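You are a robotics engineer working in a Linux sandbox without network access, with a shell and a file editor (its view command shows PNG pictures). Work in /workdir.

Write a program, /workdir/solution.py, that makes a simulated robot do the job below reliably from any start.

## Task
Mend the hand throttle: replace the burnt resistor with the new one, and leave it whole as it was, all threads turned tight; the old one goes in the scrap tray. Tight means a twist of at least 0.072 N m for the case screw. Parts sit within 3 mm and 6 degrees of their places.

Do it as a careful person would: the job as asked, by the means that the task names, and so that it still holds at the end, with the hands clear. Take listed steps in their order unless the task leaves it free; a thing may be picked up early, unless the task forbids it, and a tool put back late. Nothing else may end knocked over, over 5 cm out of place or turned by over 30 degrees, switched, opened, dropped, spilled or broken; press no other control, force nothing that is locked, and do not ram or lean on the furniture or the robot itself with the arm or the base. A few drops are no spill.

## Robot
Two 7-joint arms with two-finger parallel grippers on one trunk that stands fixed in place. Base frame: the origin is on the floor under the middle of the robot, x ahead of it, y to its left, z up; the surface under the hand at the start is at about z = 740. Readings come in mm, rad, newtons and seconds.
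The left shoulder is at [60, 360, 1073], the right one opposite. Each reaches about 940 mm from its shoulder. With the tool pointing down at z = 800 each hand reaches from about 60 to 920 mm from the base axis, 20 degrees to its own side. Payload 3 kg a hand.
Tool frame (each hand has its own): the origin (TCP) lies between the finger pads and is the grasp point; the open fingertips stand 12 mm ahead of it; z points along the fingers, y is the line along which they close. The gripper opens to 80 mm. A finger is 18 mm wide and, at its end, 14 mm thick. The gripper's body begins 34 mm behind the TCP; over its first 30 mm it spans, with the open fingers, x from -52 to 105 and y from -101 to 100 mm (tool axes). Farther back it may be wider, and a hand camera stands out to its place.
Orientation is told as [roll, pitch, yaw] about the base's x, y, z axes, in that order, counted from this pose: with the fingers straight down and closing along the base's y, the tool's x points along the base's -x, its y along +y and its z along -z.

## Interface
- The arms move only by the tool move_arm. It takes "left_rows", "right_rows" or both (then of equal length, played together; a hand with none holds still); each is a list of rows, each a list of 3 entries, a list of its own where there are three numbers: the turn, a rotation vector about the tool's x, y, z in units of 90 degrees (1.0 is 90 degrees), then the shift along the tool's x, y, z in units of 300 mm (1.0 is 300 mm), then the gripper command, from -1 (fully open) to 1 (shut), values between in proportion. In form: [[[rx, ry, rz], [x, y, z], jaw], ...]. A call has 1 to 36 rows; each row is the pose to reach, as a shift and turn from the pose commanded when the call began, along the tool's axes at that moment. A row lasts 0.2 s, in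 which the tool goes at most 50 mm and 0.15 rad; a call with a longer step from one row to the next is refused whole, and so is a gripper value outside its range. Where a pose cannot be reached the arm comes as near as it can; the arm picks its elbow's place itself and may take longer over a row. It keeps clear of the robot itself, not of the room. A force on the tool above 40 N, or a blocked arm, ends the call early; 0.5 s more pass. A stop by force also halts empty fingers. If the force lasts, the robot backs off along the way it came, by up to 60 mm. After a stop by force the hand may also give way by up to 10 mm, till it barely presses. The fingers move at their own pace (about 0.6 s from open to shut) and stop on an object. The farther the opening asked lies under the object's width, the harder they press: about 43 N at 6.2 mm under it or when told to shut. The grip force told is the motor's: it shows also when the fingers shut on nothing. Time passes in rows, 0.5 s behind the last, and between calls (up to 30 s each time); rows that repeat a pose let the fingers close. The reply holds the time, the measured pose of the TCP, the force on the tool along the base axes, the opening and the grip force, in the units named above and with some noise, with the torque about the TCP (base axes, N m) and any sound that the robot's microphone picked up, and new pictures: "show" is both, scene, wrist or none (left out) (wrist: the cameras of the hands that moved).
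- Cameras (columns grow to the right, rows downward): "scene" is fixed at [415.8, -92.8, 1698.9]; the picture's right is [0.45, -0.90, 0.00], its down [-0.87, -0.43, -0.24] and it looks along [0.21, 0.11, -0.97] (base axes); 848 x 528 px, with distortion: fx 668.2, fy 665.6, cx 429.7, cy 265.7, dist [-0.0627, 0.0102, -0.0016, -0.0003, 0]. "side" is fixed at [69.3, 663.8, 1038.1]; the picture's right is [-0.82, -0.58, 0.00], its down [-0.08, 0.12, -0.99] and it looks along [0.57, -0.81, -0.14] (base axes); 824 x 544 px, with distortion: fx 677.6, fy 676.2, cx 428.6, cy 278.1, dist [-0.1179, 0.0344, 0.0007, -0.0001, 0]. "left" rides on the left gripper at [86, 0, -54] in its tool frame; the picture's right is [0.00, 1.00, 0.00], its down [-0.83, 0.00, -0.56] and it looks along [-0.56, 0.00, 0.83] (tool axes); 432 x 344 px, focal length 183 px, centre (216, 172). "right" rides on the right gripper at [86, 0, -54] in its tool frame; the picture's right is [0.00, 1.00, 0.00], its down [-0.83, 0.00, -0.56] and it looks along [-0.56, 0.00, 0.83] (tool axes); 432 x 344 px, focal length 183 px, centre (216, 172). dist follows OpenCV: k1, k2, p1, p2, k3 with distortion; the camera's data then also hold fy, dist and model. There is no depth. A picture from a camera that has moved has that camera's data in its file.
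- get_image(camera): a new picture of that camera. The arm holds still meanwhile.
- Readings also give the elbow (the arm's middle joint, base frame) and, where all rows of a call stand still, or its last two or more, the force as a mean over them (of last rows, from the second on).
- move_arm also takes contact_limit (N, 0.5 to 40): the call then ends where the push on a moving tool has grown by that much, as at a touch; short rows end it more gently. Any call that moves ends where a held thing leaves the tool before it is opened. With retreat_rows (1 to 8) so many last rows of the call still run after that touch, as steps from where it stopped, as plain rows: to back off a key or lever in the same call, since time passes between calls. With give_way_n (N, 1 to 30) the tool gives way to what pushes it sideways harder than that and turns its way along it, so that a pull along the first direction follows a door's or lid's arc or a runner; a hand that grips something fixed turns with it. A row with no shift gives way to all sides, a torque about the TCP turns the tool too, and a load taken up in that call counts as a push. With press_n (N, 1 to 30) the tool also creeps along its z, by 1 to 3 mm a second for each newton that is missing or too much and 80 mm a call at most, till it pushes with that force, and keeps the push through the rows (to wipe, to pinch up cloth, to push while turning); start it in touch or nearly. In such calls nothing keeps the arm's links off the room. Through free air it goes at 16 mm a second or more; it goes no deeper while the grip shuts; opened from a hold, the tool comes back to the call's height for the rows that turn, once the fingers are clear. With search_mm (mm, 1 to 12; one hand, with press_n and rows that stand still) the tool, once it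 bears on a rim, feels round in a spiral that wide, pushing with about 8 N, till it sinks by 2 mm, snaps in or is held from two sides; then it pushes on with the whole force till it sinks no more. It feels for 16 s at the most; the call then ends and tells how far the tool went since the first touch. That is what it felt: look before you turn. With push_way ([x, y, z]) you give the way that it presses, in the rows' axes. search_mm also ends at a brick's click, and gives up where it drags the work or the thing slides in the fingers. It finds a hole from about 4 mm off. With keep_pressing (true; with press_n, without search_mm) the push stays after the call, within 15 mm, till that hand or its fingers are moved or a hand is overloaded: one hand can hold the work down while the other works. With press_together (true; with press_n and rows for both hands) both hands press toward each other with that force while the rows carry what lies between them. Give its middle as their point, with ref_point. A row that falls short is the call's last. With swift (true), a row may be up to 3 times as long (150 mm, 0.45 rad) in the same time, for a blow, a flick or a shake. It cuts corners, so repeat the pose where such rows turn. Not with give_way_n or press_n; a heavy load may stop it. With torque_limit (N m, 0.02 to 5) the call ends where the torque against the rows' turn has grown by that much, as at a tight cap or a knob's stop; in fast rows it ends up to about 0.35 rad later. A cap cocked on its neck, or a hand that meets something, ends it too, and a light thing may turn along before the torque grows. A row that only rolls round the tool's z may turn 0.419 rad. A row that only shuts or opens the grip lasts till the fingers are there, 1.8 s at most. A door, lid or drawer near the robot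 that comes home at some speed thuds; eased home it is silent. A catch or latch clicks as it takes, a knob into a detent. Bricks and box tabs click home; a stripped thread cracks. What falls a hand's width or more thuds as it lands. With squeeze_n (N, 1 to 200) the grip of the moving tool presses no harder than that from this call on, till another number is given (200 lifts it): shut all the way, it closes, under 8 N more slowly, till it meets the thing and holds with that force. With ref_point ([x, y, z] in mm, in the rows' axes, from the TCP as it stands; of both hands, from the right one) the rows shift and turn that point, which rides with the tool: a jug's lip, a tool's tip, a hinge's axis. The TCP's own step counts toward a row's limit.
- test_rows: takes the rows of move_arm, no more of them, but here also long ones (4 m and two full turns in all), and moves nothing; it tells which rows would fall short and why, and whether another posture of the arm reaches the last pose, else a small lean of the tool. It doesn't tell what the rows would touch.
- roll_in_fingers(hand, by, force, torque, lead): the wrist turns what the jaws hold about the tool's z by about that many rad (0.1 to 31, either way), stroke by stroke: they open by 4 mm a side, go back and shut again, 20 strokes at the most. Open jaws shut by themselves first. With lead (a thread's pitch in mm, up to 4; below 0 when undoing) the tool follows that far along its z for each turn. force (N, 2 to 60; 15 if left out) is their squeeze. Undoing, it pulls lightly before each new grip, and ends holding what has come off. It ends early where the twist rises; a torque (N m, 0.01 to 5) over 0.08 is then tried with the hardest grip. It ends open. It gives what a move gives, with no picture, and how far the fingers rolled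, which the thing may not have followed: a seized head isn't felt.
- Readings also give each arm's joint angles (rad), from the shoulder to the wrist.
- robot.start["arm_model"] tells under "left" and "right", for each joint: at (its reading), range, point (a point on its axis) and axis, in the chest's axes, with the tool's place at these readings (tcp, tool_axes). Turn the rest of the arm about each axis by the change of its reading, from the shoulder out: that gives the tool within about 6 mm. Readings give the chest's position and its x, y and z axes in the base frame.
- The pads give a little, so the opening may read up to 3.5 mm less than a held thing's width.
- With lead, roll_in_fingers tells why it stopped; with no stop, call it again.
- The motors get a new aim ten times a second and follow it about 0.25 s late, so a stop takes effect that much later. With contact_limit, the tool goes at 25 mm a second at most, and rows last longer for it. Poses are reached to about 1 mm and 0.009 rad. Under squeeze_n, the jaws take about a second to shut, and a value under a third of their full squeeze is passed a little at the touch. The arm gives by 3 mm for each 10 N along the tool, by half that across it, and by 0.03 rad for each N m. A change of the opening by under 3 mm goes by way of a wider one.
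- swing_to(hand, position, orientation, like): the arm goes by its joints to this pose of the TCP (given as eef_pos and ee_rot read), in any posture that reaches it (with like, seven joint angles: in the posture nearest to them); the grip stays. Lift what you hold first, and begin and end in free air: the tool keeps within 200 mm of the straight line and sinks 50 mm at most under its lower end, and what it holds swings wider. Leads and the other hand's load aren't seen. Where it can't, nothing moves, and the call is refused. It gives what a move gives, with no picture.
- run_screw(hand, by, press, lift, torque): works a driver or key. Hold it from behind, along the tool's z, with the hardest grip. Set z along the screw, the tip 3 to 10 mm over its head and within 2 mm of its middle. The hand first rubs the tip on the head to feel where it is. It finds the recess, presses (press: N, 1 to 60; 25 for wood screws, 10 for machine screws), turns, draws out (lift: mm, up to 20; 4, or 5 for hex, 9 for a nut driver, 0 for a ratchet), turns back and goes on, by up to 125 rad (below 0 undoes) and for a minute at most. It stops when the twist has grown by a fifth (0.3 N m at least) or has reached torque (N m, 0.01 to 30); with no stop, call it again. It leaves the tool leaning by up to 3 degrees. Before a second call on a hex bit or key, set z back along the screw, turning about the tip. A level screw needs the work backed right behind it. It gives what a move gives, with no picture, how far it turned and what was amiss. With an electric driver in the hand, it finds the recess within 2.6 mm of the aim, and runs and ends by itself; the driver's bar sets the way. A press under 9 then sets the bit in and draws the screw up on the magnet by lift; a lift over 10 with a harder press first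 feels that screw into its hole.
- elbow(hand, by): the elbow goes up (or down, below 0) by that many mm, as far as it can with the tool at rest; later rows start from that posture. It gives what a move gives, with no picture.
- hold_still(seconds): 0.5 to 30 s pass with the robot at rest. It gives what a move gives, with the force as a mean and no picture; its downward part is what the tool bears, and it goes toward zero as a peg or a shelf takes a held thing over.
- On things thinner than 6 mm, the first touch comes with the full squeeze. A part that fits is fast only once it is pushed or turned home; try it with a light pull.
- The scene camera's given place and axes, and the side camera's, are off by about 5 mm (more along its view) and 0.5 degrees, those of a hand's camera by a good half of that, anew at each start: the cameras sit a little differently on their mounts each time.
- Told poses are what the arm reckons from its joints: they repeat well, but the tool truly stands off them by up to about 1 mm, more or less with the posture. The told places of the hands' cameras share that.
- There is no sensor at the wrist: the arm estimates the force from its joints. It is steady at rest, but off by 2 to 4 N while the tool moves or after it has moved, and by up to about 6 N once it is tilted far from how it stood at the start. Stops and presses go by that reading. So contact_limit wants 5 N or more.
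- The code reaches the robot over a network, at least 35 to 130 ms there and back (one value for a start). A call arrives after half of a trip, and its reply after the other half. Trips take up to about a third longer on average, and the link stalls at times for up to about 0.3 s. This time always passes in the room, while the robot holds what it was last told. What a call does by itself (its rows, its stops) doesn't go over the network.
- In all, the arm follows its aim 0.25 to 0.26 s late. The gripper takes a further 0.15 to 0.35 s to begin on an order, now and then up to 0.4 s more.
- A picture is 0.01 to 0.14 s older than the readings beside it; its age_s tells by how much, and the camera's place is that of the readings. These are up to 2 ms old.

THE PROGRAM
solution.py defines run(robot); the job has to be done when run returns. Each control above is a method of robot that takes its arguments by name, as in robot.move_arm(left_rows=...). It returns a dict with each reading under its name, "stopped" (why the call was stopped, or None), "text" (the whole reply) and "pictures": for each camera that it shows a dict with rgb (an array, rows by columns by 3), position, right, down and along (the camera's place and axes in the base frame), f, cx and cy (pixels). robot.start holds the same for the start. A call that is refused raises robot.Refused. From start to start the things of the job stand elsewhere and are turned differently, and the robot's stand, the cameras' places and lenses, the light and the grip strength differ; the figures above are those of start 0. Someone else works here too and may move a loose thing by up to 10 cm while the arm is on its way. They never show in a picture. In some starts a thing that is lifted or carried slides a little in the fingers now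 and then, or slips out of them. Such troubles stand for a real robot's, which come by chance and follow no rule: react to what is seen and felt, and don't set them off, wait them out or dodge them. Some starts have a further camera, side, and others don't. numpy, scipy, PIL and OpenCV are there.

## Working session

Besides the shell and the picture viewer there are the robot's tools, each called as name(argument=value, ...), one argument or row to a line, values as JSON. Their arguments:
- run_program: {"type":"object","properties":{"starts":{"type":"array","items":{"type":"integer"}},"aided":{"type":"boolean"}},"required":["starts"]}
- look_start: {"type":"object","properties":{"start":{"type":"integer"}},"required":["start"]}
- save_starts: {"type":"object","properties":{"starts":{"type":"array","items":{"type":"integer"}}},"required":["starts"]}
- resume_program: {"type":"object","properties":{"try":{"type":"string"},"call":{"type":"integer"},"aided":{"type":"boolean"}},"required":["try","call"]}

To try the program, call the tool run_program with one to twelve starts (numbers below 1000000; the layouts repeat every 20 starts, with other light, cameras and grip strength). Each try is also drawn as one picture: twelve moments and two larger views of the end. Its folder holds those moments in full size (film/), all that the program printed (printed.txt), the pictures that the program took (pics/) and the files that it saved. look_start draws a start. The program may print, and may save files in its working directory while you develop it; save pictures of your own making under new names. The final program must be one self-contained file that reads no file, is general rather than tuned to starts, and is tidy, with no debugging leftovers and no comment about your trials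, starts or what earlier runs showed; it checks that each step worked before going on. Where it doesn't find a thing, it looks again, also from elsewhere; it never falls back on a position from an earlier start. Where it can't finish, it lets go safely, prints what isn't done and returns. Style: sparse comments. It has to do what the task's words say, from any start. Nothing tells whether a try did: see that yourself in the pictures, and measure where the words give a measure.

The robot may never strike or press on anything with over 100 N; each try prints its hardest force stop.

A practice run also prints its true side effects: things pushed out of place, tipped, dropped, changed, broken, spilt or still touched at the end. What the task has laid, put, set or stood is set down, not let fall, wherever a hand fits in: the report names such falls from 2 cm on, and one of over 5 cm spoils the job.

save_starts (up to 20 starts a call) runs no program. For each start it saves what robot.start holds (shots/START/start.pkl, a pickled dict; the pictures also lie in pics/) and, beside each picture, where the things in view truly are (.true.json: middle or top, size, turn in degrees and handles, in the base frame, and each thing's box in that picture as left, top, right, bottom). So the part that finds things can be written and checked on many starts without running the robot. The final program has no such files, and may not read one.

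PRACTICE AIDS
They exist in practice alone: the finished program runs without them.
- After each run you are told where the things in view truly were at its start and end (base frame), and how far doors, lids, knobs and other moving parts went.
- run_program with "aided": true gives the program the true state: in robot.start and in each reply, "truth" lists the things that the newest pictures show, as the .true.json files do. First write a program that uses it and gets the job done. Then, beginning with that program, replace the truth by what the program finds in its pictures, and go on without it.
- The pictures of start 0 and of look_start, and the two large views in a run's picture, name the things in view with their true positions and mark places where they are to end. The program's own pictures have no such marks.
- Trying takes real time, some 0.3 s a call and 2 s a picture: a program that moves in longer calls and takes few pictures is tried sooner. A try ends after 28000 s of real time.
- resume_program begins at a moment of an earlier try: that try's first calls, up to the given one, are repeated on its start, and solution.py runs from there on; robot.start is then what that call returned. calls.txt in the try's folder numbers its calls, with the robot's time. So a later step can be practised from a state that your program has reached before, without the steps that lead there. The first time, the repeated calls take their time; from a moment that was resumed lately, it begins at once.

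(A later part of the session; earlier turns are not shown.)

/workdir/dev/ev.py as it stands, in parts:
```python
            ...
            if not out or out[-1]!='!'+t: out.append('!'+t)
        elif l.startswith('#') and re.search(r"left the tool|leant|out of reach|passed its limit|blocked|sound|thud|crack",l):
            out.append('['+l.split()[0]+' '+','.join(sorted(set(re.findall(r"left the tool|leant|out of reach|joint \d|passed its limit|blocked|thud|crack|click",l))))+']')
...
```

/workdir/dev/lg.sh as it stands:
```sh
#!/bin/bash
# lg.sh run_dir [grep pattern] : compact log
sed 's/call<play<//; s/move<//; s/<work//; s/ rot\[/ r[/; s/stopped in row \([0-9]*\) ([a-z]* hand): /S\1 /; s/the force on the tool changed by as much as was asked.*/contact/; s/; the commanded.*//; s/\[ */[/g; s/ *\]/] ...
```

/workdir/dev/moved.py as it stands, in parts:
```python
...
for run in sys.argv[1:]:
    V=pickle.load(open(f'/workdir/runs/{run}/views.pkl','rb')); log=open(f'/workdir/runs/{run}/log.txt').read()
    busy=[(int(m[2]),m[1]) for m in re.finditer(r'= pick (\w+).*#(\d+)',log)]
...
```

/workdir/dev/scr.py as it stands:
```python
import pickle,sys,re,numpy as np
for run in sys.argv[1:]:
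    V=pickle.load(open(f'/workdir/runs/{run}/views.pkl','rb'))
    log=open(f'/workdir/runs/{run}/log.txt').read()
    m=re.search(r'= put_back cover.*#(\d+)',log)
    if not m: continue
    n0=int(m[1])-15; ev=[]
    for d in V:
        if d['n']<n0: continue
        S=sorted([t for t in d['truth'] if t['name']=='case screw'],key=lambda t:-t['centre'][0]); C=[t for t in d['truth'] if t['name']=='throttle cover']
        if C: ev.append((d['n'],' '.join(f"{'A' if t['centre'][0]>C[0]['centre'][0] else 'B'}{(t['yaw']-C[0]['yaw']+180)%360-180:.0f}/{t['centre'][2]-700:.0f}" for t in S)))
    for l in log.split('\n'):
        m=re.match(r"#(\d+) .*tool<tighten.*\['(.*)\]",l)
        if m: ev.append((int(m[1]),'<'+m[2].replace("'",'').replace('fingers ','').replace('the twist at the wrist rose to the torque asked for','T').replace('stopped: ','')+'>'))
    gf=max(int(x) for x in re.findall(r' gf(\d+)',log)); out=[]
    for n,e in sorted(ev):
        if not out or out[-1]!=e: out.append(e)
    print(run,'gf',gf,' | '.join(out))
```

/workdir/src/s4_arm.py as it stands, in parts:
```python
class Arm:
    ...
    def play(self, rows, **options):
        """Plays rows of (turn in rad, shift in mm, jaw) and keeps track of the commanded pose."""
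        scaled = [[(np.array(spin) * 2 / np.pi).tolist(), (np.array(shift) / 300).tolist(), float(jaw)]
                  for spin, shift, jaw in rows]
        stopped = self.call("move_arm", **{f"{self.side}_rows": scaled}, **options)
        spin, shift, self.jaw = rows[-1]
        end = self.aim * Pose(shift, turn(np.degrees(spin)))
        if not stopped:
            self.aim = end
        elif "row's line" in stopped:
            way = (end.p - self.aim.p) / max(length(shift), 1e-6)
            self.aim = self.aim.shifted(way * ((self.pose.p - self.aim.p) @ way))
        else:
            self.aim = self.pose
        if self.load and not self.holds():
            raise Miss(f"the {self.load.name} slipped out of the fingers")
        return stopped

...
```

run_program(
  starts=[56,41,42,43,44,45,46,47,49,50,58,59],
  aided=true,
)

```text
start 56: the program ran to its end; ended at 1014 s after 539 calls; force stops 0; side effects: none; picture: runs/031_start56/film.png
truly, at the start (base frame, mm): new resistor middle [653.0, -33.0, 752.0], turned -162.0 degrees; wiper trigger middle [725.0, 91.0, 760.0], turned -90.0 degrees; throttle cover middle [705.0, 71.0, 767.0], turned -90.0 degrees; case screw middle [727.0, 111.0, 771.0], turned -90.0 degrees; case screw middle [653.0, 42.0, 771.0], turned -90.0 degrees; scrap tray inside top [680.0, -210.0, 750.0], turned -90.0 degrees; scrap tray middle [680.0, -210.0, 757.0], turned -90.0 degrees; stubby screwdriver middle [708.0, 371.0, 794.0], turned 76.0 degrees; throttle work board middle [690.0, 75.0, 760.0], turned -90.0 degrees; throttle case middle [699.0, 71.0, 757.0], turned -90.0 degrees
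truly, at the end (base frame, mm): new resistor middle [762.0, 73.0, 760.0], turned 89.0 degrees; wiper trigger middle [727.0, 90.0, 760.0], turned -91.0 degrees; throttle cover middle [706.0, 70.0, 767.0], turned -92.0 degrees; case screw middle [729.0, 110.0, 771.0], turned -171.0 degrees; case screw middle [653.0, 43.0, 771.0], turned 40.0 degrees; burnt resistor middle [683.0, -211.0, 757.0], turned -89.0 degrees; scrap tray inside top [681.0, -210.0, 750.0], turned -90.0 degrees; stubby screwdriver middle [708.0, 371.0, 794.0], turned 36.0 degrees; scrap tray middle [681.0, -210.0, 757.0], turned -90.0 degrees

start 41: the program ran to its end; ended at 1085 s after 561 calls; force stops 0; side effects: none; picture: runs/031_start41/film.png
truly, at the start (base frame, mm): new resistor middle [546.0, -77.0, 752.0], turned -39.0 degrees; wiper trigger middle [625.0, 41.0, 760.0], turned -90.0 degrees; throttle cover middle [605.0, 21.0, 767.0], turned -90.0 degrees; case screw middle [627.0, 61.0, 771.0], turned -90.0 degrees; case screw middle [553.0, -8.0, 771.0], turned -90.0 degrees; burnt resistor middle [661.0, 25.0, 760.0], turned -90.0 degrees; scrap tray inside top [608.0, -213.0, 750.0], turned -20.0 degrees; scrap tray middle [608.0, -213.0, 757.0], turned -20.0 degrees; stubby screwdriver middle [608.0, 321.0, 794.0], turned 76.0 degrees; throttle case middle [599.0, 21.0, 757.0], turned -90.0 degrees; throttle work board middle [590.0, 25.0, 760.0], turned -90.0 degrees
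truly, at the end (base frame, mm): new resistor middle [658.0, 23.0, 760.0], turned -92.0 degrees; wiper trigger middle [623.0, 39.0, 760.0], turned -91.0 degrees; throttle cover middle [601.0, 20.0, 767.0], turned -92.0 degrees; case screw middle [625.0, 60.0, 771.0], turned 36.0 degrees; case screw middle [549.0, -7.0, 771.0], turned 46.0 degrees; burnt resistor middle [603.0, -212.0, 757.0], turned -90.0 degrees; scrap tray inside top [608.0, -213.0, 750.0], turned -20.0 degrees; stubby screwdriver middle [613.0, 318.0, 794.0], turned 112.0 degrees; scrap tray middle [608.0, -213.0, 757.0], turned -20.0 degrees

start 42: the program ran to its end; ended at 910 s after 461 calls; force stops 0; side effects: none; picture: runs/031_start42/film.png
truly, at the start (base frame, mm): new resistor middle [577.0, -56.0, 752.0], turned -80.0 degrees; wiper trigger middle [575.0, 91.0, 760.0], turned -90.0 degrees; throttle cover middle [555.0, 71.0, 767.0], turned -90.0 degrees; case screw middle [577.0, 111.0, 771.0], turned -90.0 degrees; case screw middle [503.0, 42.0, 771.0], turned -90.0 degrees; burnt resistor middle [611.0, 75.0, 760.0], turned -90.0 degrees; scrap tray inside top [530.0, -210.0, 750.0], turned -90.0 degrees; scrap tray middle [530.0, -210.0, 757.0], turned -90.0 degrees; stubby screwdriver middle [558.0, 371.0, 794.0], turned 76.0 degrees; throttle work board middle [540.0, 75.0, 760.0], turned -90.0 degrees; throttle case middle [549.0, 71.0, 757.0], turned -90.0 degrees; throttle leaflet middle [844.0, 11.0, 873.0], turned -85.0 degrees
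truly, at the end (base frame, mm): new resistor middle [613.0, 74.0, 760.0], turned -92.0 degrees; wiper trigger middle [578.0, 91.0, 760.0], turned -93.0 degrees; throttle cover middle [557.0, 72.0, 767.0], turned -92.0 degrees; case screw middle [581.0, 111.0, 771.0], turned -4.0 degrees; case screw middle [504.0, 45.0, 771.0], turned 36.0 degrees; burnt resistor middle [530.0, -209.0, 757.0], turned -90.0 degrees; scrap tray inside top [532.0, -209.0, 750.0], turned -90.0 degrees; stubby screwdriver middle [559.0, 372.0, 794.0], turned 31.0 degrees; scrap tray middle [532.0, -209.0, 757.0], turned -90.0 degrees; throttle work board middle [542.0, 76.0, 760.0], turned -90.0 degrees; throttle case middle [551.0, 72.0, 757.0], turned -92.0 degrees

start 43: the program ran to its end; ended at 1029 s after 558 calls; force stops 0; side effects: none; picture: runs/031_start43/film.png
truly, at the start (base frame, mm): new resistor middle [616.0, -103.0, 752.0], turned -60.0 degrees; wiper trigger middle [725.0, 41.0, 760.0], turned -90.0 degrees; throttle cover middle [705.0, 21.0, 767.0], turned -90.0 degrees; case screw middle [727.0, 61.0, 771.0], turned -90.0 degrees; case screw middle [653.0, -8.0, 771.0], turned -90.0 degrees; burnt resistor middle [761.0, 25.0, 760.0], turned -90.0 degrees; scrap tray inside top [754.0, -211.0, 750.0], turned 166.0 degrees; scrap tray middle [754.0, -211.0, 757.0], turned 166.0 degrees; stubby screwdriver middle [708.0, 321.0, 794.0], turned 76.0 degrees; throttle work board middle [690.0, 25.0, 760.0], turned -90.0 degrees; throttle case middle [699.0, 21.0, 757.0], turned -90.0 degrees
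truly, at the end (base frame, mm): new resistor middle [762.0, 26.0, 760.0], turned -89.0 degrees; wiper trigger middle [725.0, 40.0, 760.0], turned -89.0 degrees; throttle cover middle [706.0, 20.0, 767.0], turned -88.0 degrees; case screw middle [727.0, 61.0, 771.0], turned 118.0 degrees; case screw middle [654.0, -9.0, 771.0], turned 90.0 degrees; burnt resistor middle [754.0, -215.0, 757.0], turned -90.0 degrees; scrap tray inside top [755.0, -211.0, 750.0], turned 166.0 degrees; stubby screwdriver middle [709.0, 321.0, 794.0], turned 32.0 degrees

start 44: the program ran to its end; ended at 890 s after 442 calls; force stops 0; side effects: none; picture: runs/031_start44/film.png
truly, at the start (base frame, mm): new resistor middle [617.0, 191.0, 752.0], turned -88.0 degrees; wiper trigger middle [675.0, 91.0, 760.0], turned -90.0 degrees; throttle cover middle [655.0, 71.0, 767.0], turned -90.0 degrees; case screw middle [677.0, 111.0, 771.0], turned -90.0 degrees; case screw middle [603.0, 42.0, 771.0], turned -90.0 degrees; burnt resistor middle [711.0, 75.0, 760.0], turned -90.0 degrees; scrap tray inside top [630.0, -210.0, 750.0], turned -90.0 degrees; stubby screwdriver middle [658.0, 371.0, 794.0], turned 76.0 degrees; throttle work board middle [640.0, 75.0, 760.0], turned -90.0 degrees; scrap tray middle [630.0, -210.0, 757.0], turned -90.0 degrees; throttle case middle [649.0, 71.0, 757.0], turned -90.0 degrees
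truly, at the end (base frame, mm): new resistor middle [710.0, 73.0, 760.0], turned -92.0 degrees; wiper trigger middle [674.0, 89.0, 760.0], turned -91.0 degrees; throttle cover middle [653.0, 70.0, 767.0], turned -91.0 degrees; case screw middle [677.0, 110.0, 771.0], turned 6.0 degrees; case screw middle [600.0, 43.0, 771.0], turned 49.0 degrees; burnt resistor middle [628.0, -212.0, 757.0], turned -89.0 degrees; scrap tray inside top [630.0, -210.0, 750.0], turned -90.0 degrees; stubby screwdriver middle [657.0, 371.0, 794.0], turned 35.0 degrees; scrap tray middle [630.0, -210.0, 757.0], turned -90.0 degrees

start 45: the program ran to its end; ended at 1062 s after 534 calls; force stops 0; side effects: none; picture: runs/031_start45/film.png
truly, at the start (base frame, mm): new resistor middle [612.0, -161.0, 752.0], turned 33.0 degrees; wiper trigger middle [675.0, 41.0, 760.0], turned -90.0 degrees; throttle cover middle [655.0, 20.0, 767.0], turned -90.0 degrees; case screw middle [677.0, 61.0, 771.0], turned -90.0 degrees; case screw middle [603.0, -8.0, 771.0], turned -90.0 degrees; burnt resistor middle [711.0, 25.0, 760.0], turned -90.0 degrees; scrap tray inside top [630.0, -260.0, 750.0], turned -90.0 degrees; stubby screwdriver middle [659.0, 321.0, 794.0], turned 76.0 degrees; scrap tray middle [630.0, -260.0, 757.0], turned -90.0 degrees; throttle case middle [649.0, 20.0, 757.0], turned -90.0 degrees; throttle work board middle [640.0, 25.0, 760.0], turned -90.0 degrees
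truly, at the end (base frame, mm): new resistor middle [711.0, 23.0, 760.0], turned -92.0 degrees; wiper trigger middle [676.0, 40.0, 760.0], turned -93.0 degrees; throttle cover middle [655.0, 20.0, 767.0], turned -92.0 degrees; case screw middle [678.0, 60.0, 771.0], turned 32.0 degrees; case screw middle [602.0, -6.0, 771.0], turned 42.0 degrees; burnt resistor middle [622.0, -293.0, 756.0], turned -91.0 degrees; scrap tray inside top [622.0, -292.0, 750.0], turned -91.0 degrees; stubby screwdriver middle [660.0, 321.0, 794.0], turned 93.0 degrees; scrap tray middle [622.0, -292.0, 757.0], turned -91.0 degrees

start 46: the program ran to its end; ended at 615 s after 340 calls; force stops 0; side effects: none; picture: runs/031_start46/film.png
truly, at the start (base frame, mm): new resistor middle [851.0, -204.0, 752.0], turned -21.0 degrees; wiper trigger middle [775.0, -9.0, 760.0], turned -90.0 degrees; throttle cover middle [755.0, -29.0, 767.0], turned -90.0 degrees; case screw middle [777.0, 11.0, 771.0], turned -90.0 degrees; case screw middle [703.0, -58.0, 771.0], turned -90.0 degrees; burnt resistor middle [811.0, -25.0, 760.0], turned -90.0 degrees; scrap tray inside top [730.0, -310.0, 750.0], turned -90.0 degrees; stubby screwdriver middle [758.0, 271.0, 794.0], turned 76.0 degrees; scrap tray middle [730.0, -310.0, 757.0], turned -90.0 degrees; throttle work board middle [740.0, -25.0, 760.0], turned -90.0 degrees; throttle case middle [749.0, -29.0, 757.0], turned -90.0 degrees
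truly, at the end (base frame, mm): new resistor middle [827.0, -187.0, 753.0], turned -35.0 degrees; wiper trigger middle [767.0, -120.0, 757.0], turned -87.0 degrees; throttle cover middle [704.0, 69.0, 754.0], turned -60.0 degrees; case screw middle [703.0, 115.0, 758.0], turned 101.0 degrees; case screw middle [673.0, 18.0, 758.0], turned 106.0 degrees; burnt resistor middle [731.0, -312.0, 757.0], turned -91.0 degrees; scrap tray inside top [730.0, -310.0, 750.0], turned -90.0 degrees; scrap tray middle [730.0, -310.0, 757.0], turned -90.0 degrees; stubby screwdriver middle [758.0, 271.0, 794.0], turned 57.0 degrees
Stopped because the new resistor would not go where it belongs. Not done: fit the new resistor, put the trigger back, put the cover back, tighten the screws, set the trigger straight.

start 47: the program ran to its end; ended at 1051 s after 537 calls; force stops 0; side effects: none; picture: runs/031_start47/film.png
truly, at the start (base frame, mm): new resistor middle [569.0, -50.0, 752.0], turned -99.0 degrees; wiper trigger middle [675.0, 91.0, 760.0], turned -90.0 degrees; throttle cover middle [655.0, 71.0, 767.0], turned -90.0 degrees; case screw middle [677.0, 111.0, 771.0], turned -90.0 degrees; case screw middle [603.0, 42.0, 771.0], turned -90.0 degrees; burnt resistor middle [711.0, 75.0, 760.0], turned -90.0 degrees; scrap tray inside top [630.0, -210.0, 750.0], turned -90.0 degrees; stubby screwdriver middle [658.0, 371.0, 794.0], turned 76.0 degrees; scrap tray middle [630.0, -210.0, 757.0], turned -90.0 degrees; throttle work board middle [640.0, 75.0, 760.0], turned -90.0 degrees; throttle case middle [649.0, 71.0, 757.0], turned -90.0 degrees
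truly, at the end (base frame, mm): new resistor middle [712.0, 77.0, 760.0], turned -89.0 degrees; wiper trigger middle [676.0, 92.0, 760.0], turned -89.0 degrees; throttle cover middle [656.0, 71.0, 767.0], turned -89.0 degrees; case screw middle [677.0, 112.0, 771.0], turned -12.0 degrees; case screw middle [605.0, 42.0, 771.0], turned -85.0 degrees; burnt resistor middle [630.0, -210.0, 757.0], turned -91.0 degrees; scrap tray inside top [631.0, -210.0, 750.0], turned -90.0 degrees; stubby screwdriver middle [659.0, 372.0, 794.0], turned 30.0 degrees; scrap tray middle [631.0, -210.0, 757.0], turned -90.0 degrees

start 49: the program ran to its end; ended at 928 s after 478 calls; force stops 0; side effects: none; picture: runs/031_start49/film.png
truly, at the start (base frame, mm): new resistor middle [694.0, -186.0, 752.0], turned 93.0 degrees; wiper trigger middle [675.0, 41.0, 760.0], turned -90.0 degrees; throttle cover middle [655.0, 21.0, 767.0], turned -90.0 degrees; case screw middle [677.0, 61.0, 771.0], turned -90.0 degrees; case screw middle [603.0, -8.0, 771.0], turned -90.0 degrees; burnt resistor middle [711.0, 25.0, 760.0], turned -90.0 degrees; scrap tray inside top [630.0, -260.0, 750.0], turned -90.0 degrees; stubby screwdriver middle [658.0, 321.0, 794.0], turned 76.0 degrees; scrap tray middle [630.0, -260.0, 757.0], turned -90.0 degrees; throttle work board middle [640.0, 25.0, 760.0], turned -90.0 degrees; throttle case middle [649.0, 21.0, 757.0], turned -90.0 degrees
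truly, at the end (base frame, mm): new resistor middle [712.0, 24.0, 760.0], turned 88.0 degrees; wiper trigger middle [677.0, 41.0, 760.0], turned -93.0 degrees; throttle cover middle [657.0, 21.0, 767.0], turned -93.0 degrees; case screw middle [680.0, 61.0, 771.0], turned 29.0 degrees; case screw middle [603.0, -5.0, 771.0], turned 38.0 degrees; burnt resistor middle [632.0, -260.0, 757.0], turned -91.0 degrees; scrap tray inside top [632.0, -259.0, 750.0], turned -90.0 degrees; stubby screwdriver middle [659.0, 322.0, 794.0], turned 38.0 degrees; scrap tray middle [632.0, -259.0, 757.0], turned -90.0 degrees

start 50: the program ran to its end; ended at 1066 s after 563 calls; force stops 0; side effects: none; picture: runs/031_start50/film.png
truly, at the start (base frame, mm): new resistor middle [402.0, 166.0, 752.0], turned 73.0 degrees; wiper trigger middle [475.0, 91.0, 760.0], turned -90.0 degrees; throttle cover middle [455.0, 71.0, 767.0], turned -90.0 degrees; case screw middle [477.0, 111.0, 771.0], turned -90.0 degrees; case screw middle [403.0, 42.0, 771.0], turned -90.0 degrees; scrap tray inside top [427.0, -118.0, 750.0], turned 179.0 degrees; stubby screwdriver middle [458.0, 371.0, 794.0], turned 76.0 degrees; throttle leaflet middle [794.0, -26.0, 873.0], turned -103.0 degrees; scrap tray middle [427.0, -118.0, 757.0], turned 179.0 degrees; throttle case middle [449.0, 71.0, 757.0], turned -90.0 degrees; throttle work board middle [440.0, 75.0, 760.0], turned -90.0 degrees
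truly, at the end (base frame, mm): new resistor middle [510.0, 73.0, 760.0], turned -92.0 degrees; wiper trigger middle [474.0, 89.0, 760.0], turned -92.0 degrees; throttle cover middle [453.0, 70.0, 767.0], turned -92.0 degrees; case screw middle [477.0, 110.0, 771.0], turned 138.0 degrees; case screw middle [401.0, 43.0, 771.0], turned 108.0 degrees; burnt resistor middle [424.0, -120.0, 757.0], turned -89.0 degrees; scrap tray inside top [427.0, -118.0, 750.0], turned 179.0 degrees; stubby screwdriver middle [458.0, 371.0, 794.0], turned 35.0 degrees; scrap tray middle [427.0, -118.0, 757.0], turned 179.0 degrees; throttle work board middle [440.0, 75.0, 760.0], turned -90.0 degrees; throttle case middle [448.0, 70.0, 757.0], turned -92.0 degrees

start 58: the program ran to its end; ended at 1295 s after 672 calls; force stops 0; side effects: none; picture: runs/031_start58/film.png
truly, at the start (base frame, mm): new resistor middle [614.0, -37.0, 752.0], turned -14.0 degrees; wiper trigger middle [775.0, 41.0, 760.0], turned -90.0 degrees; throttle cover middle [755.0, 21.0, 767.0], turned -90.0 degrees; case screw middle [777.0, 61.0, 771.0], turned -90.0 degrees; case screw middle [703.0, -8.0, 771.0], turned -90.0 degrees; scrap tray inside top [730.0, -260.0, 750.0], turned -90.0 degrees; stubby screwdriver middle [758.0, 321.0, 794.0], turned 76.0 degrees; scrap tray middle [730.0, -260.0, 757.0], turned -90.0 degrees; throttle work board middle [740.0, 25.0, 760.0], turned -90.0 degrees; throttle case middle [749.0, 21.0, 757.0], turned -90.0 degrees
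truly, at the end (base frame, mm): new resistor middle [811.0, 22.0, 760.0], turned -91.0 degrees; wiper trigger middle [776.0, 39.0, 760.0], turned -91.0 degrees; throttle cover middle [755.0, 19.0, 767.0], turned -91.0 degrees; case screw middle [778.0, 60.0, 771.0], turned 34.0 degrees; case screw middle [702.0, -8.0, 771.0], turned 6.0 degrees; burnt resistor middle [729.0, -260.0, 757.0], turned -90.0 degrees; scrap tray inside top [731.0, -260.0, 750.0], turned -90.0 degrees; stubby screwdriver middle [761.0, 314.0, 794.0], turned 2.0 degrees; scrap tray middle [731.0, -260.0, 757.0], turned -90.0 degrees

start 59: the program ran to its end; ended at 1013 s after 491 calls; force stops 0; side effects: none; picture: runs/031_start59/film.png
truly, at the start (base frame, mm): new resistor middle [664.0, -123.0, 752.0], turned 102.0 degrees; wiper trigger middle [725.0, -9.0, 760.0], turned -90.0 degrees; throttle cover middle [705.0, -29.0, 767.0], turned -90.0 degrees; case screw middle [727.0, 11.0, 771.0], turned -90.0 degrees; case screw middle [653.0, -58.0, 771.0], turned -90.0 degrees; burnt resistor middle [761.0, -25.0, 760.0], turned -90.0 degrees; scrap tray inside top [708.0, -248.0, 750.0], turned 54.0 degrees; stubby screwdriver middle [708.0, 271.0, 794.0], turned 76.0 degrees; scrap tray middle [708.0, -248.0, 757.0], turned 54.0 degrees; throttle case middle [699.0, -29.0, 757.0], turned -90.0 degrees; throttle work board middle [690.0, -25.0, 760.0], turned -90.0 degrees
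truly, at the end (base frame, mm): new resistor middle [761.0, -27.0, 760.0], turned -92.0 degrees; wiper trigger middle [726.0, -10.0, 760.0], turned -92.0 degrees; throttle cover middle [705.0, -29.0, 767.0], turned -92.0 degrees; case screw middle [728.0, 11.0, 771.0], turned -15.0 degrees; case screw middle [652.0, -56.0, 771.0], turned -3.0 degrees; burnt resistor middle [710.0, -248.0, 757.0], turned -91.0 degrees; scrap tray inside top [709.0, -247.0, 750.0], turned 54.0 degrees; stubby screwdriver middle [712.0, 270.0, 794.0], turned 141.0 degrees; scrap tray middle [709.0, -247.0, 757.0], turned 54.0 degrees
```

```bash
cd /workdir; R=$(ls runs | grep ^031); python3 dev/ev.py $R | sed 's/rdy@[0-9]* undo@[0-9]* //; s/left the tool/lt/g; s/slipped out of the fingers/slipped/g'; python3 dev/scr.py $R | sed 's/, strokes: [0-9]//g; s/rolled: //g'
```

```text
start41 pick-cove#132 COVOFF@320 settrg@330 pick-trig#171 TRGOUT@384 pick-burn#211 SCRAP@436 pick-new#237 NEW@494 pick-trig#270 BACK@546 pick-cove#303 BACK@589 hand-NO !DROP-screwdriver#446 !the screwdriver slipped pick-fall#490 lower-NO#506 lower-NO#518 lower-NO#530 drv TIGHT@1072 settrg@1082
start42 pick-cove#132 !DROP-cover#133 see_case-NO#139 pick-cove#152 COVOFF@336 settrg@352 !DROP-trigger#191 !the trigger slipped pick-trig#214 TRGOUT@446 pick-burn#253 SCRAP@499 pick-new#278 !DROP-new#279 NEW@558 pick-trig#308 BACK@610 pick-cove#341 BACK@654 TIGHT@889 settrg@906
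start43 pick-cove#129 !DROP-cover#130 undo@404 pick-cove#214 COVOFF@434 settrg@444 pick-trig#253 !DROP-trigger#254 !the trigger slipped TRGOUT@494 !DROP-burnt#291 !the burnt resistor slipped pick-burn#310 pick-burn#328 SCRAP@613 !DROP-new#354 !the new resistor slipped pick-new#371 lower-NO#379 NEW@711 pick-trig#410 BACK@762 pick-cove#443 BACK@807 TIGHT@1016 settrg@1025
start44 pick-cove#130 COVOFF@313 settrg@323 !DROP-trigger#169 !the trigger slipped pick-trig#192 TRGOUT@419 pick-burn#231 SCRAP@472 pick-new#257 NEW@535 pick-trig#290 BACK@589 pick-cove#323 BACK@634 TIGHT@875 settrg@886
start45 pick-cove#131 COVOFF@321 settrg@331 pick-trig#170 !DROP-trigger#171 !the trigger slipped TRGOUT@382 pick-burn#206 !DROP-burnt#207 lower-NO#215 see_tray-NO#233 pick-burn#238 SCRAP@493 pick-new#263 !DROP-new#264 pick-new#285 pick-new#303 NEW@619 pick-trig#336 BACK@673 pick-cove#369 BACK@717 hand-NO hand-NO !DROP-screwdriver#469 !the screwdriver slipped drv TIGHT@1046 settrg@1058
start46 pick-cove#130 COVOFF@317 settrg@328 pick-trig#169 TRGOUT@384 pick-burn#209 SCRAP@437 pick-new#237 !DROP-new#238 !the new resistor slipped !the fingers met something on their way down !the new resistor would not go where it belongs
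start47 pick-cove#130 !DROP-cover#131 pick-cove#150 slid#152 COVOFF@350 !the fingers met something on their way down settrg@375 pick-trig#200 !DROP-trigger#201 !the trigger slipped TRGOUT@430 pick-burn#236 SCRAP@485 pick-new#262 !DROP-new#263 pick-new#286 pick-new#308 slid#310 lower-NO#316 lower-NO#323 lower-NO#329 pick-new#351 NEW@701 pick-trig#384 BACK@757 pick-cove#417 BACK@803 TIGHT@1034 settrg@1044
start49 pick-cove#130 COVOFF@314 settrg@324 !DROP-trigger#169 !the trigger slipped pick-trig#192 TRGOUT@420 pick-burn#231 SCRAP@472 !the fingers met something on their way down pick-new#274 pick-new#295 NEW@599 pick-trig#328 BACK@654 pick-cove#361 BACK@696 TIGHT@915 settrg@925
start50 !DROP-cover#134 !the cover slipped undo@420 pick-cove#222 slid#226 COVOFF@459 settrg@470 pick-trig#263 TRGOUT@520 pick-burn#309 SCRAP@586 !DROP-new#339 !the new resistor slipped pick-new#354 slid#356 NEW@680 !DROP-trigger#389 !the trigger slipped pick-trig#408 BACK@771 pick-cove#441 BACK@816 TIGHT@1052 settrg@1061
start56 pick-cove#130 COVOFF@311 settrg@320 pick-trig#169 TRGOUT@383 pick-burn#213 !DROP-burnt#214 !the burnt resistor slipped pick-burn#231 SCRAP@478 !DROP-new#259 !the new resistor slipped pick-new#278 pick-new#296 NEW@591 pick-trig#329 !DROP-trigger#330 !the trigger slipped pick-trig#349 BACK@681 pick-cove#382 !DROP-cover#383 !the cover slipped see_case-NO#389 see_case-NO#391 see_case-NO#393 pick-cove#406 pick-cove#424 BACK@785 TIGHT@1000 settrg@1010
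start58 pick-cove#128 !DROP-cover#131 !the cover slipped !the fingers met something on their way down pick-cove#166 COVOFF@359 settrg@369 pick-trig#203 !DROP-trigger#204 !the trigger slipped TRGOUT@420 !DROP-burnt#240 !the burnt resistor slipped pick-burn#259 pick-burn#277 SCRAP@537 !DROP-new#308 !the new resistor slipped pick-new#331 pick-new#352 NEW@690 pick-trig#385 BACK@743 pick-cove#418 BACK@788 hand-NO hand-NO !DROP-screwdriver#532 !the screwdriver slipped pick-fall#570 [#576 lt] !the screwdriver slipped weak-fall0.10#598 pick-fall#628 drv TIGHT@1278 settrg@1289
start59 pick-cove#129 COVOFF@322 settrg@332 pick-trig#168 !DROP-trigger#169 !the trigger slipped TRGOUT@395 pick-burn#208 SCRAP@451 pick-new#236 pick-new#255 !DROP-new#256 pick-new#278 NEW@592 pick-trig#313 BACK@656 pick-cove#346 BACK@703 hand-NO hand-NO drv TIGHT@997 settrg@1008
031_start41 gf 30 A162/76 B160/76 | A141/71 B161/76 | A141/71 B138/71 | <6.004> | A140/71 B138/71 | <0.803, T> | A140/71 B138/71 | A128/71 B138/71
031_start42 gf 30 A107/76 B149/76 | A89/71 B149/76 | A89/71 B130/71 | <0.838, T> | A88/71 B130/71 | <4.782, T> | A88/71 B128/71
031_start43 gf 46 A-122/76 B-147/76 | A-154/71 B-148/76 | A-154/71 B178/71 | <0.052, T> | A-154/71 B178/71 | <0.017, T> | A-154/71 B178/71
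031_start44 gf 31 A117/76 B162/76 | A98/71 B161/76 | A98/71 B142/71 | <0.733, T> | A97/71 B142/71 | <2.566, T> | A97/71 B140/71
031_start45 gf 23 A147/76 B159/76 | A135/71 B159/76 | A135/71 B144/71 | A125/71 B145/71 | A124/71 B134/71
031_start47 gf 44 A107/76 B33/76 | A78/71 B33/76 | A78/71 B4/71 | <0.035, T> | A78/71 B4/71 | <0.035, T> | A77/71 B4/71
031_start49 gf 42 A148/76 B157/76 | A122/71 B157/76 | A122/71 B132/71 | <0.157, T> | A122/71 B132/71 | <0.035, T> | A122/71 B131/71
031_start50 gf 30 A-109/76 B-139/76 | A-129/71 B-139/76 | A-129/71 B-160/71 | <1.117, T> | A-131/71 B-160/71 | <0.209, T> | A-130/71 B-160/71
031_start56 gf 43 A-52/76 B161/76 | A-78/71 B162/76 | A-79/71 B132/71 | <0.75, T> | A-80/71 B132/71 | <0.035, T> | A-80/71 B131/71
031_start58 gf 22 A145/76 B119/76 | A132/71 B118/76 | A132/71 B106/71 | A124/71 B106/71 | A125/71 B97/71
031_start59 gf 28 A105/76 B117/76 | A89/71 B117/76 | A89/71 B99/71 | A89/71 B100/71 | A77/71 B99/71 | A77/71 B89/71
```

```bash
cd /workdir; cat dev/f.sh; sed -n '/^#232 /,$p' runs/031_start46/log.txt | grep -v "FIT\|SPOT\|short_of\|see_case" | sed -E 's/call<play<(move<)?//; s/ q3 .* q7 [-0-9.]+//; s/(VIEW [0-9]+) \S+ .*(new [^;]*;).*/\1 \2/' | cut -c1-170 | head -70
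```

```text
#!/bin/bash
# f.sh run from-pattern keep-names n : log from a pattern on, with only the named things in the truth
/workdir/dev/lg.sh $1 | awk -v p="$2" '$0~p{f=1} f' | python3 -c "
import sys,re
keep='$3'.split(',')
for l in sys.stdin:
    l=l.rstrip()
    if l.startswith('VIEW'):
        h=l.split(' ',3); l=' '.join(h[:2])+' '+h[2][:24]+' '+'; '.join(t for t in (h[3] if len(h)>3 else '').split('; ') if t.split(' ')[0] in keep)
    l=re.sub(r'<(run|bring|locate|take_off|put_back|fit_new)','',l); l=re.sub(r' q7 \S+','',l); l=l.replace(' r0.0 p0.0','')
    print(l[:${5:-190}])" | head -${4:-60}
```

```bash
cd /workdir; sed -n '/^#205 /,/^#240 /p' runs/031_start45/log.txt | grep -v "FIT\|SPOT\|short_of\|see_case" | sed -E 's/call<play<(move<)?//; s/ q3 .* q7 [-0-9.]+//; s/(VIEW [0-9]+) \S+ .*(burnt [^;]*;).*(tray [^;]*).*/\1 \2 \3/' | cut -c1-170 | head -60
```

```text
#205 420.0 r grip<pinch<pick p[711.   20.6  22.5] rot[-13.    0.1  88.8] F[-3.6  2.3  1.2] op11.8 gf22 
  = pinch  t=420 #205
#206 421.4 r go<pick p[711.1  21.4  46. ] rot[-13.    0.1  88.7] F[-1.1  1.4  0. ] op11.8 gf22 
  = pick burnt resistor  t=421 #206
#207 423.6 r go<travel p[ 646.1 -207.3   46.9] rot[-2.7 -0.1 88.8] F[-1.9  1.2 -0.7] op11.8 gf22 
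  TROUBLE x DROP-burnt#207
#208 424.8 r go<travel p[ 646.3 -207.5   46.7] rot[-2.7  0.  88.7] F[-1.7  1.2 -0.8] op19.6 gf0 
#209 426.0 r go<travel p[ 646.2 -207.4   46.8] rot[-2.7  0.  88.8] F[-2.2  0.9 -0.7] op11.5 gf22 
VIEW 210 burnt [648, -195, 768] y-92 t46; tray [631, -260, 757] y-90 t0
  = see_tray True t=426 #210
#211 429.2 r feel<lower p[ 642.3 -224.7   41.9] rot[-1.7  0.  88.8] F[-0.4  1.3  0.4] op11.8 gf22 ["stopped in row 11 (right hand): the force on the tool changed by as mu
#212 431.1 r feel<lower p[ 640.1 -232.3   40.6] rot[-1.3  0.2 88.9] F[-0.8  0.9  2.1] op11.8 gf22 ["stopped in row 7 (right hand): the force on the tool changed by as muc
#213 432.7 r feel<lower p[ 639.3 -234.9   40.4] rot[-0.9  0.  89. ] F[-2.4  0.1  2.2] op11.8 gf22 ["stopped in row 5 (right hand): the force on the tool changed by as muc
#214 434.1 r feel<lower p[ 638.6 -236.6   39.9] rot[-0.3  0.1 89.1] F[-2.1  0.1  1.5] op11.8 gf22 ["stopped in row 4 (right hand): the force on the tool changed by as muc
#215 435.6 r feel<lower p[ 638.7 -239.5   39.6] rot[ 0.3 -0.1 88.9] F[-2.7  0.9  3.7] op11.8 gf22 ["stopped in row 4 (right hand): the force on the tool changed by as muc
  = feel 28.35 t=436 #215
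  = lower False t=436 #215
#216 438.6 r go<travel p[542.2  51.5  52.5] rot[ 2.9  0.1 88.8] F[-0.6  0.7 -0.5] op11.8 gf22 
VIEW 217 burnt [542, 70, 782] y-90 t25; tray [622, -293, 757] y-91 t0
  = has_slid False t=439 #217
#218 443.3 r feel<lower p[541.6  51.8  15.9] rot[ 0.4 -0.2 89. ] F[-3.   1.2 -0.2] op11.8 gf22 ["stopped in row 19 (right hand): the force on the tool changed by as much 
  = feel 3.43 t=443 #218
#219 444.1 r lower<set_down p[540.8  53.2  15.7] rot[ 0.4 -0.2 89. ] F[-2.6  1.1 -1.6] op11.8 gf22 
  = lower True t=444 #219
#220 445.5 r grip<let_go<release p[541.   53.1  15.8] rot[ 0.5  0.1 89. ] F[-2.8  1.9 -1.6] op19.9 gf0 
#221 446.7 r go<let_go p[541.4  52.1  40.7] rot[ 0.5  0.  88.9] F[-2.7  0.3 -1.2] op19.9 gf0 
  = set_down  t=447 #221
  = recover  t=447 #221
#222 449.5 r go<travel p[ 631.4 -244.1  102.7] rot[-2.1 -0.5 79.1] F[-1.4 -0.5 -0.4] op79.8 gf0 
VIEW 223 burnt [541, 71, 752] y-91 t23; tray [622, -292, 757] y-91 t0
#224 452.8 r go<travel p[ 645.8 -261.6   99.7] rot[ -0.1  -0.1 -11.2] F[-2.4  1.6 -0.6] op79.8 gf0 
VIEW 225 burnt [541, 71, 752] y-91 t23; tray [622, -292, 757] y-91 t0
#226 456.3 r go<travel p[ 624.9 -278.1   99.9] rot[ 0.4  0.  79. ] F[-1.  -0.8 -1.1] op79.8 gf0 
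VIEW 227 burnt [541, 71, 752] y-91 t23; tray [622, -292, 757] y-91 t0
#228 459.4 r go<travel p[ 636.5 -296.   100.1] rot[  0.    0.1 -11.3] F[-2.5  0.5 -1.5] op79.8 gf0 
VIEW 229 burnt [541, 71, 752] y-91 t23; tray [622, -292, 757] y-91 t0
  = measure scrap tray [ 621.72 -293.54    0.  ] r0.0 p0.0 y88.52 m0.80 t=459 #229
  = handle burnt resistor  t=459 #229
#230 463.4 r go<travel p[543.   71.3  70. ] rot[ 0.1  0.1 79. ] F[-2.   0.4  0.6] op79.8 gf0 
VIEW 231 burnt [541, 71, 752] y-91 t23; tray [622, -292, 757] y-91 t0
#232 466.6 r go<travel p[555.2  53.2  70.1] rot[  0.2   0.  -11.4] F[-1.9  1.7  0.1] op79.8 gf0 
VIEW 233 burnt [541, 71, 752] y-91 t23; tray [622, -292, 757] y-91 t0
  = measure burnt resistor [541.91  70.59   6.4 ] r0.0 p0.0 y88.77 m1.10 t=467 #233
  = see_tray False t=467 #233
  = footprints burnt resistor  t=467 #233
  = choose_grip burnt resistor [541.84  67.59  15.4 ] [ 0. -0. 89.] w12 t=467 #233
#234 471.7 r go<travel p[541.3  68.   45.1] rot[ 0.   0.2 88.7] F[-1.   1.4 -0.3] op19.6 gf0 
#235 472.6 r go<pinch p[541.8  67.7  30.5] rot[ 0.   0.2 88.6] F[-1.8  1.4 -1.3] op19.6 gf0 
#236 474.6 r feel<pinch p[541.7  67.4  15.8] rot[ 0.   0.2 88.6] F[-1.7  0.  -0.7] op19.6 gf0 
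  = feel 0.50 t=475 #236
#237 475.8 r grip<pinch<pick p[541.8  67.5  15.4] rot[ 0.   0.2 88.6] F[-1.9  0.2 -0.5] op11.8 gf23 
  = pinch  t=476 #237
#238 477.4 r go<pick p[541.2  67.   45.8] rot[ 0.   0.2 88.6] F[-0.7  2.4 -0.6] op11.8 gf22 
  = pick burnt resistor  t=477 #238
#239 480.7 r go<travel p[ 621.7 -295.9   45.4] rot[ 0.   0.1 88.7] F[-2.5  2.2 -1.3] op11.8 gf22 
VIEW 240 burnt [622, -293, 782] y-91 t23; tray [622, -292, 757] y-91 t0
  = see_tray True t=481 #240
#241 483.3 r feel<lower p[ 622.2 -297.5   27.1] rot[ 0.   0.1 88.6] F[-1.   1.2 -2.2] op11.8 gf22 
  = feel -0.31 t=483 #241
#242 485.2 r feel<lower p[ 621.7 -296.5   19.1] rot[ 0.   0.1 88.6] F[-1.1  1.4  0.3] op11.8 gf22 ["stopped in row 6 (right hand): the force on the tool changed by as muc
```

```bash
cd /workdir; cat > dev/g.sh <<'E'
#!/bin/bash
# g.sh RUN FROM TO names [width]: compact log between call numbers
python3 - "$@" <<'P'
import sys,re
run,a,b,keep=sys.argv[1],int(sys.argv[2]),int(sys.argv[3]),sys.argv[4].split(','); w=int(sys.argv[5]) if len(sys.argv)>5 else 150
n=0
for l in open(f'/workdir/runs/{run}/log.txt'):
    l=l.rstrip(); m=re.match(r'(?:#|VIEW )(\d+)',l)
    if m: n=int(m[1])
    if not a<=n<=b or re.search('FIT|SPOT|short_of|footprints|see_case \w+ True',l): continue
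    if l.startswith('VIEW'):
        h=l.split(' ',3); l=' '.join(h[:2])+' '+'; '.join(t for t in (h[3] if len(h)>3 else '').split('; ') if t.split(' ')[0] in keep)
    l=re.sub(r'call<play<(move<)?| q3 \S+ q7 \S+| r0.0 p0.0| t=\d+ #\d+| F\[.*?\]','',l); l=re.sub(r'^(#\d+) \S+',r'\1',l); l=re.sub(r' +',' ',l)
    l=re.sub(r'\["stopped in row \d+ \(\w+ hand\): the force on the tool changed.*','TOUCH',l)
    print(l[:w])
P
E
chmod +x dev/g.sh; dev/g.sh 031_start46 226 275 new
```

```text
VIEW 226 new [851, -204, 753] y-21 t0
#227 r go<travel p[ 829.5 -211.9 70.6] rot[ 0. -0.1 -10.6] op80.1 gf0
VIEW 228 new [851, -204, 753] y-21 t0
 = measure new resistor [ 850.56 -204.32 6.4 ] y159.33 m1.07
 = sits new resistor False
 = choose_grip new resistor [ 836.74 -201.28 18.21] [ 12. -5. -21.] w12
#229 r go<travel p[779.1 -79.6 150.5] rot[ 0.1 -0.2 59.8] op80.1 gf0
VIEW 230 new [851, -204, 753] y-21 t0
#231 r go<travel p[ 715.3 -175. 199.8] rot[ 0.2 0.2 -0.5] op80.1 gf0
VIEW 232 new [851, -204, 753] y-21 t0
 = free_place new resistor [ 737.03 -205.55 6.4 ] y159.33
#233 r go<travel p[ 834.4 -207.4 47.7] rot[ 13.1 0. -20.7] op19.1 gf0
#234 r go<pinch p[ 835.1 -204.4 33.6] rot[ 13.1 -0.1 -20.7] op19.1 gf0
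#235 r feel<pinch p[ 837.3 -201.2 18.4] rot[ 13.1 -0.1 -20.7] op19.1 gf0
 = feel -0.15
#236 r grip<pinch<pick p[ 837.3 -201.2 18.4] rot[ 13.1 -0.1 -20.7] op11.4 gf30
 = pinch 
#237 r go<pick p[ 837. -200.9 49.9] rot[ 13.1 -0.1 -20.7] op11.4 gf31
 = pick new resistor 
#238 r go<travel p[ 809. -199.8 49.4] rot[ 9.8 -0.1 -20.8] op11.4 gf30
 TROUBLE x DROP-new#238
#239 r go<travel p[ 809. -199.9 49.2] rot[ 9.8 -0.1 -20.8] op19.6 gf0
#240 r go<travel p[ 809. -199.9 49.2] rot[ 9.8 -0.1 -20.8] op0.0 gf23
 TROUBLE set_down the new resistor slipped out of the fingers
#241 r grip<let_go<release p[ 809. -199.9 49.2] rot[ 9.8 -0.1 -20.8] op18.9 gf0
#242 r go<let_go p[ 807.8 -204.4 74.3] rot[ 9.8 -0.1 -20.8] op18.9 gf0
 = recover 
 = handle new resistor 
#243 r go<travel p[775.4 -35.2 85. ] rot[ -0.4 0.1 -10.6] op80.1 gf0
VIEW 244 new [827, -187, 753] y-35 t96
#245 r go<travel p[ 824.9 -188.7 70.5] rot[ 0.1 0.3 79.7] op80.1 gf0
VIEW 246 new [827, -187, 753] y-35 t96
#247 r go<travel p[ 830.3 -207.4 69.8] rot[ 0. 0.1 -10.8] op80.1 gf0
VIEW 248 new [827, -187, 753] y-35 t96
 = measure new resistor [ 826.79 -187.99 6.4 ] y144.84 m0.97
 = sits new resistor False
 = choose_grip new resistor [ 837.07 -197.7 18.21] [ 11. -7. -35.] w12
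#249 r go<travel p[778.9 -78.9 150.7] rot[ 0. 0. 59.7] op80.1 gf0
VIEW 250 new [827, -187, 753] y-35 t96
#251 r go<travel p[ 715.6 -174.6 199.6] rot[ 0.2 -0.1 -0.5] op80.1 gf0
VIEW 252 new [827, -187, 753] y-35 t96
 = free_place new resistor [ 746.99 -174.72 6.4 ] y144.84
#253 r go<travel p[ 833.3 -204. 47.9] rot[ 12.9 0. -35.3] op18.9 gf0
#254 r go<pinch p[ 835.4 -201.1 33.9] rot[ 12.9 -0.1 -35.2] op18.9 gf0
#255 r feel<pinch p[ 835.4 -199.4 28.7] rot[ 12.8 0. -35.3] op18.9 gf0 TOUCH
#256 r feel<pinch p[ 835.4 -199.2 28.8] rot[ 12.8 0. -35.3] op18.9 gf0 TOUCH
 = feel 10.58
 TROUBLE pinch the fingers met something on their way down
 TROUBLE pick the fingers met something on their way down
#257 r go<let_go p[ 832. -204. 52.5] rot[ 12.8 0. -35.3] op18.9 gf0
 = recover 
 = handle new resistor 
#258 r go<travel p[775.3 -34.8 85.1] rot[ -0.1 0. -10.3] op80.1 gf0
VIEW 259 new [827, -187, 753] y-35 t96
#260 r go<travel p[ 822.9 -175.6 70. ] rot[ 0.2 0.1 79.4] op80.1 gf0
VIEW 261 new [827, -187, 753] y-35 t96
#262 r go<travel p[ 825.9 -193.9 71. ] rot[ 0. -0.2 -10.8] op80.1 gf0
VIEW 263 new [827, -187, 753] y-35 t96
 = measure new resistor [ 827.21 -187.96 6.4 ] y145.72 m1.01
 = sits new resistor False
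 = choose_grip new resistor [ 837.63 -197.52 18.21] [ 11. -7. -34.] w12
#264 r go<travel p[779.1 -78.9 150.3] rot[ 0. -0.2 59.4] op80.1 gf0
VIEW 265 new [827, -187, 753] y-35 t96
#266 r go<travel p[ 714.9 -174.8 199.7] rot[ 0.2 -0.1 -0.5] op80.1 gf0
VIEW 267 new [827, -187, 753] y-35 t96
 = free_place new resistor [ 747.06 -175.09 6.4 ] y145.72
#268 r go<travel p[ 833.8 -203.7 47.4] rot[ 13. 0.1 -34. ] op19.4 gf0
#269 r go<pinch p[ 835.7 -200.5 33.3] rot[ 13. 0.1 -34. ] op19.4 gf0
#270 r feel<pinch p[ 836.5 -199.3 28.7] rot[ 12.9 0.1 -34. ] op19.4 gf0 TOUCH
#271 r feel<pinch p[ 836.5 -199.3 28.7] rot[ 12.9 0.1 -34. ] op19.4 gf0 TOUCH
 = feel 10.43
 TROUBLE pinch the fingers met something on their way down
 TROUBLE pick the fingers met something on their way down
#272 r go<let_go p[ 833.4 -203.8 52.2] rot[ 13. 0. -34.6] op19.4 gf0
 = recover 
 = handle new resistor 
#273 r go<travel p[775.6 -35.3 85.5] rot[ -0.1 0.2 -10.5] op79.6 gf0
VIEW 274 new [827, -187, 753] y-35 t96
#275 r go<travel p[ 822.7 -175. 70. ] rot[-0.1 0.1 79.4] op79.6 gf0<stdin>:7: SyntaxWarning: invalid escape sequence '\w'
```

```bash
cd /workdir; sed -i "s/re.search('FIT/re.search(r'FIT/" dev/g.sh; grep "choose_grip\|= feel\|TROUBLE pinch" runs/031_start46/log.txt | tail -18 | cut -c1-120; python3 -c "
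import cv2, numpy as np
ims=[cv2.imread('runs/031_start46/v%03d.png'%n) for n in (228,246,248)]
m=np.hstack(ims[:3])
cv2.imwrite('m0.png',cv2.resize(m,None,fx=1.4,fy=1.4,interpolation=cv2.INTER_CUBIC))"
```

```text
  = choose_grip new resistor [ 837.63 -197.52   18.21] [ 11.  -7. -34.] w12 t=499 #263
  = feel 10.43 t=511 #271
  TROUBLE pinch the fingers met something on their way down
  = choose_grip new resistor [ 826.17 -188.94   17.81] [ 7. -5. 56.] w49 t=521 #278
  = feel 5.65 t=528 #282
  TROUBLE pinch the fingers met something on their way down
  = choose_grip new resistor [ 814.39 -179.38   15.31] [ -5.  -7. -34.] w12 t=538 #289
  = feel 10.13 t=550 #297
  TROUBLE pinch the fingers met something on their way down
  = choose_grip new resistor [ 814.5  -179.29   15.31] [ -5.  -7. -35.] w12 t=560 #304
  = feel 9.88 t=572 #312
  TROUBLE pinch the fingers met something on their way down
  = choose_grip new resistor [ 837.54 -197.57   18.21] [ 11.  -7. -35.] w12 t=581 #319
  = feel 10.53 t=593 #327
  TROUBLE pinch the fingers met something on their way down
  = choose_grip new resistor [ 826.15 -188.87   17.81] [ 7. -5. 55.] w49 t=604 #334
  = feel 5.63 t=610 #338
  TROUBLE pinch the fingers met something on their way down
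```

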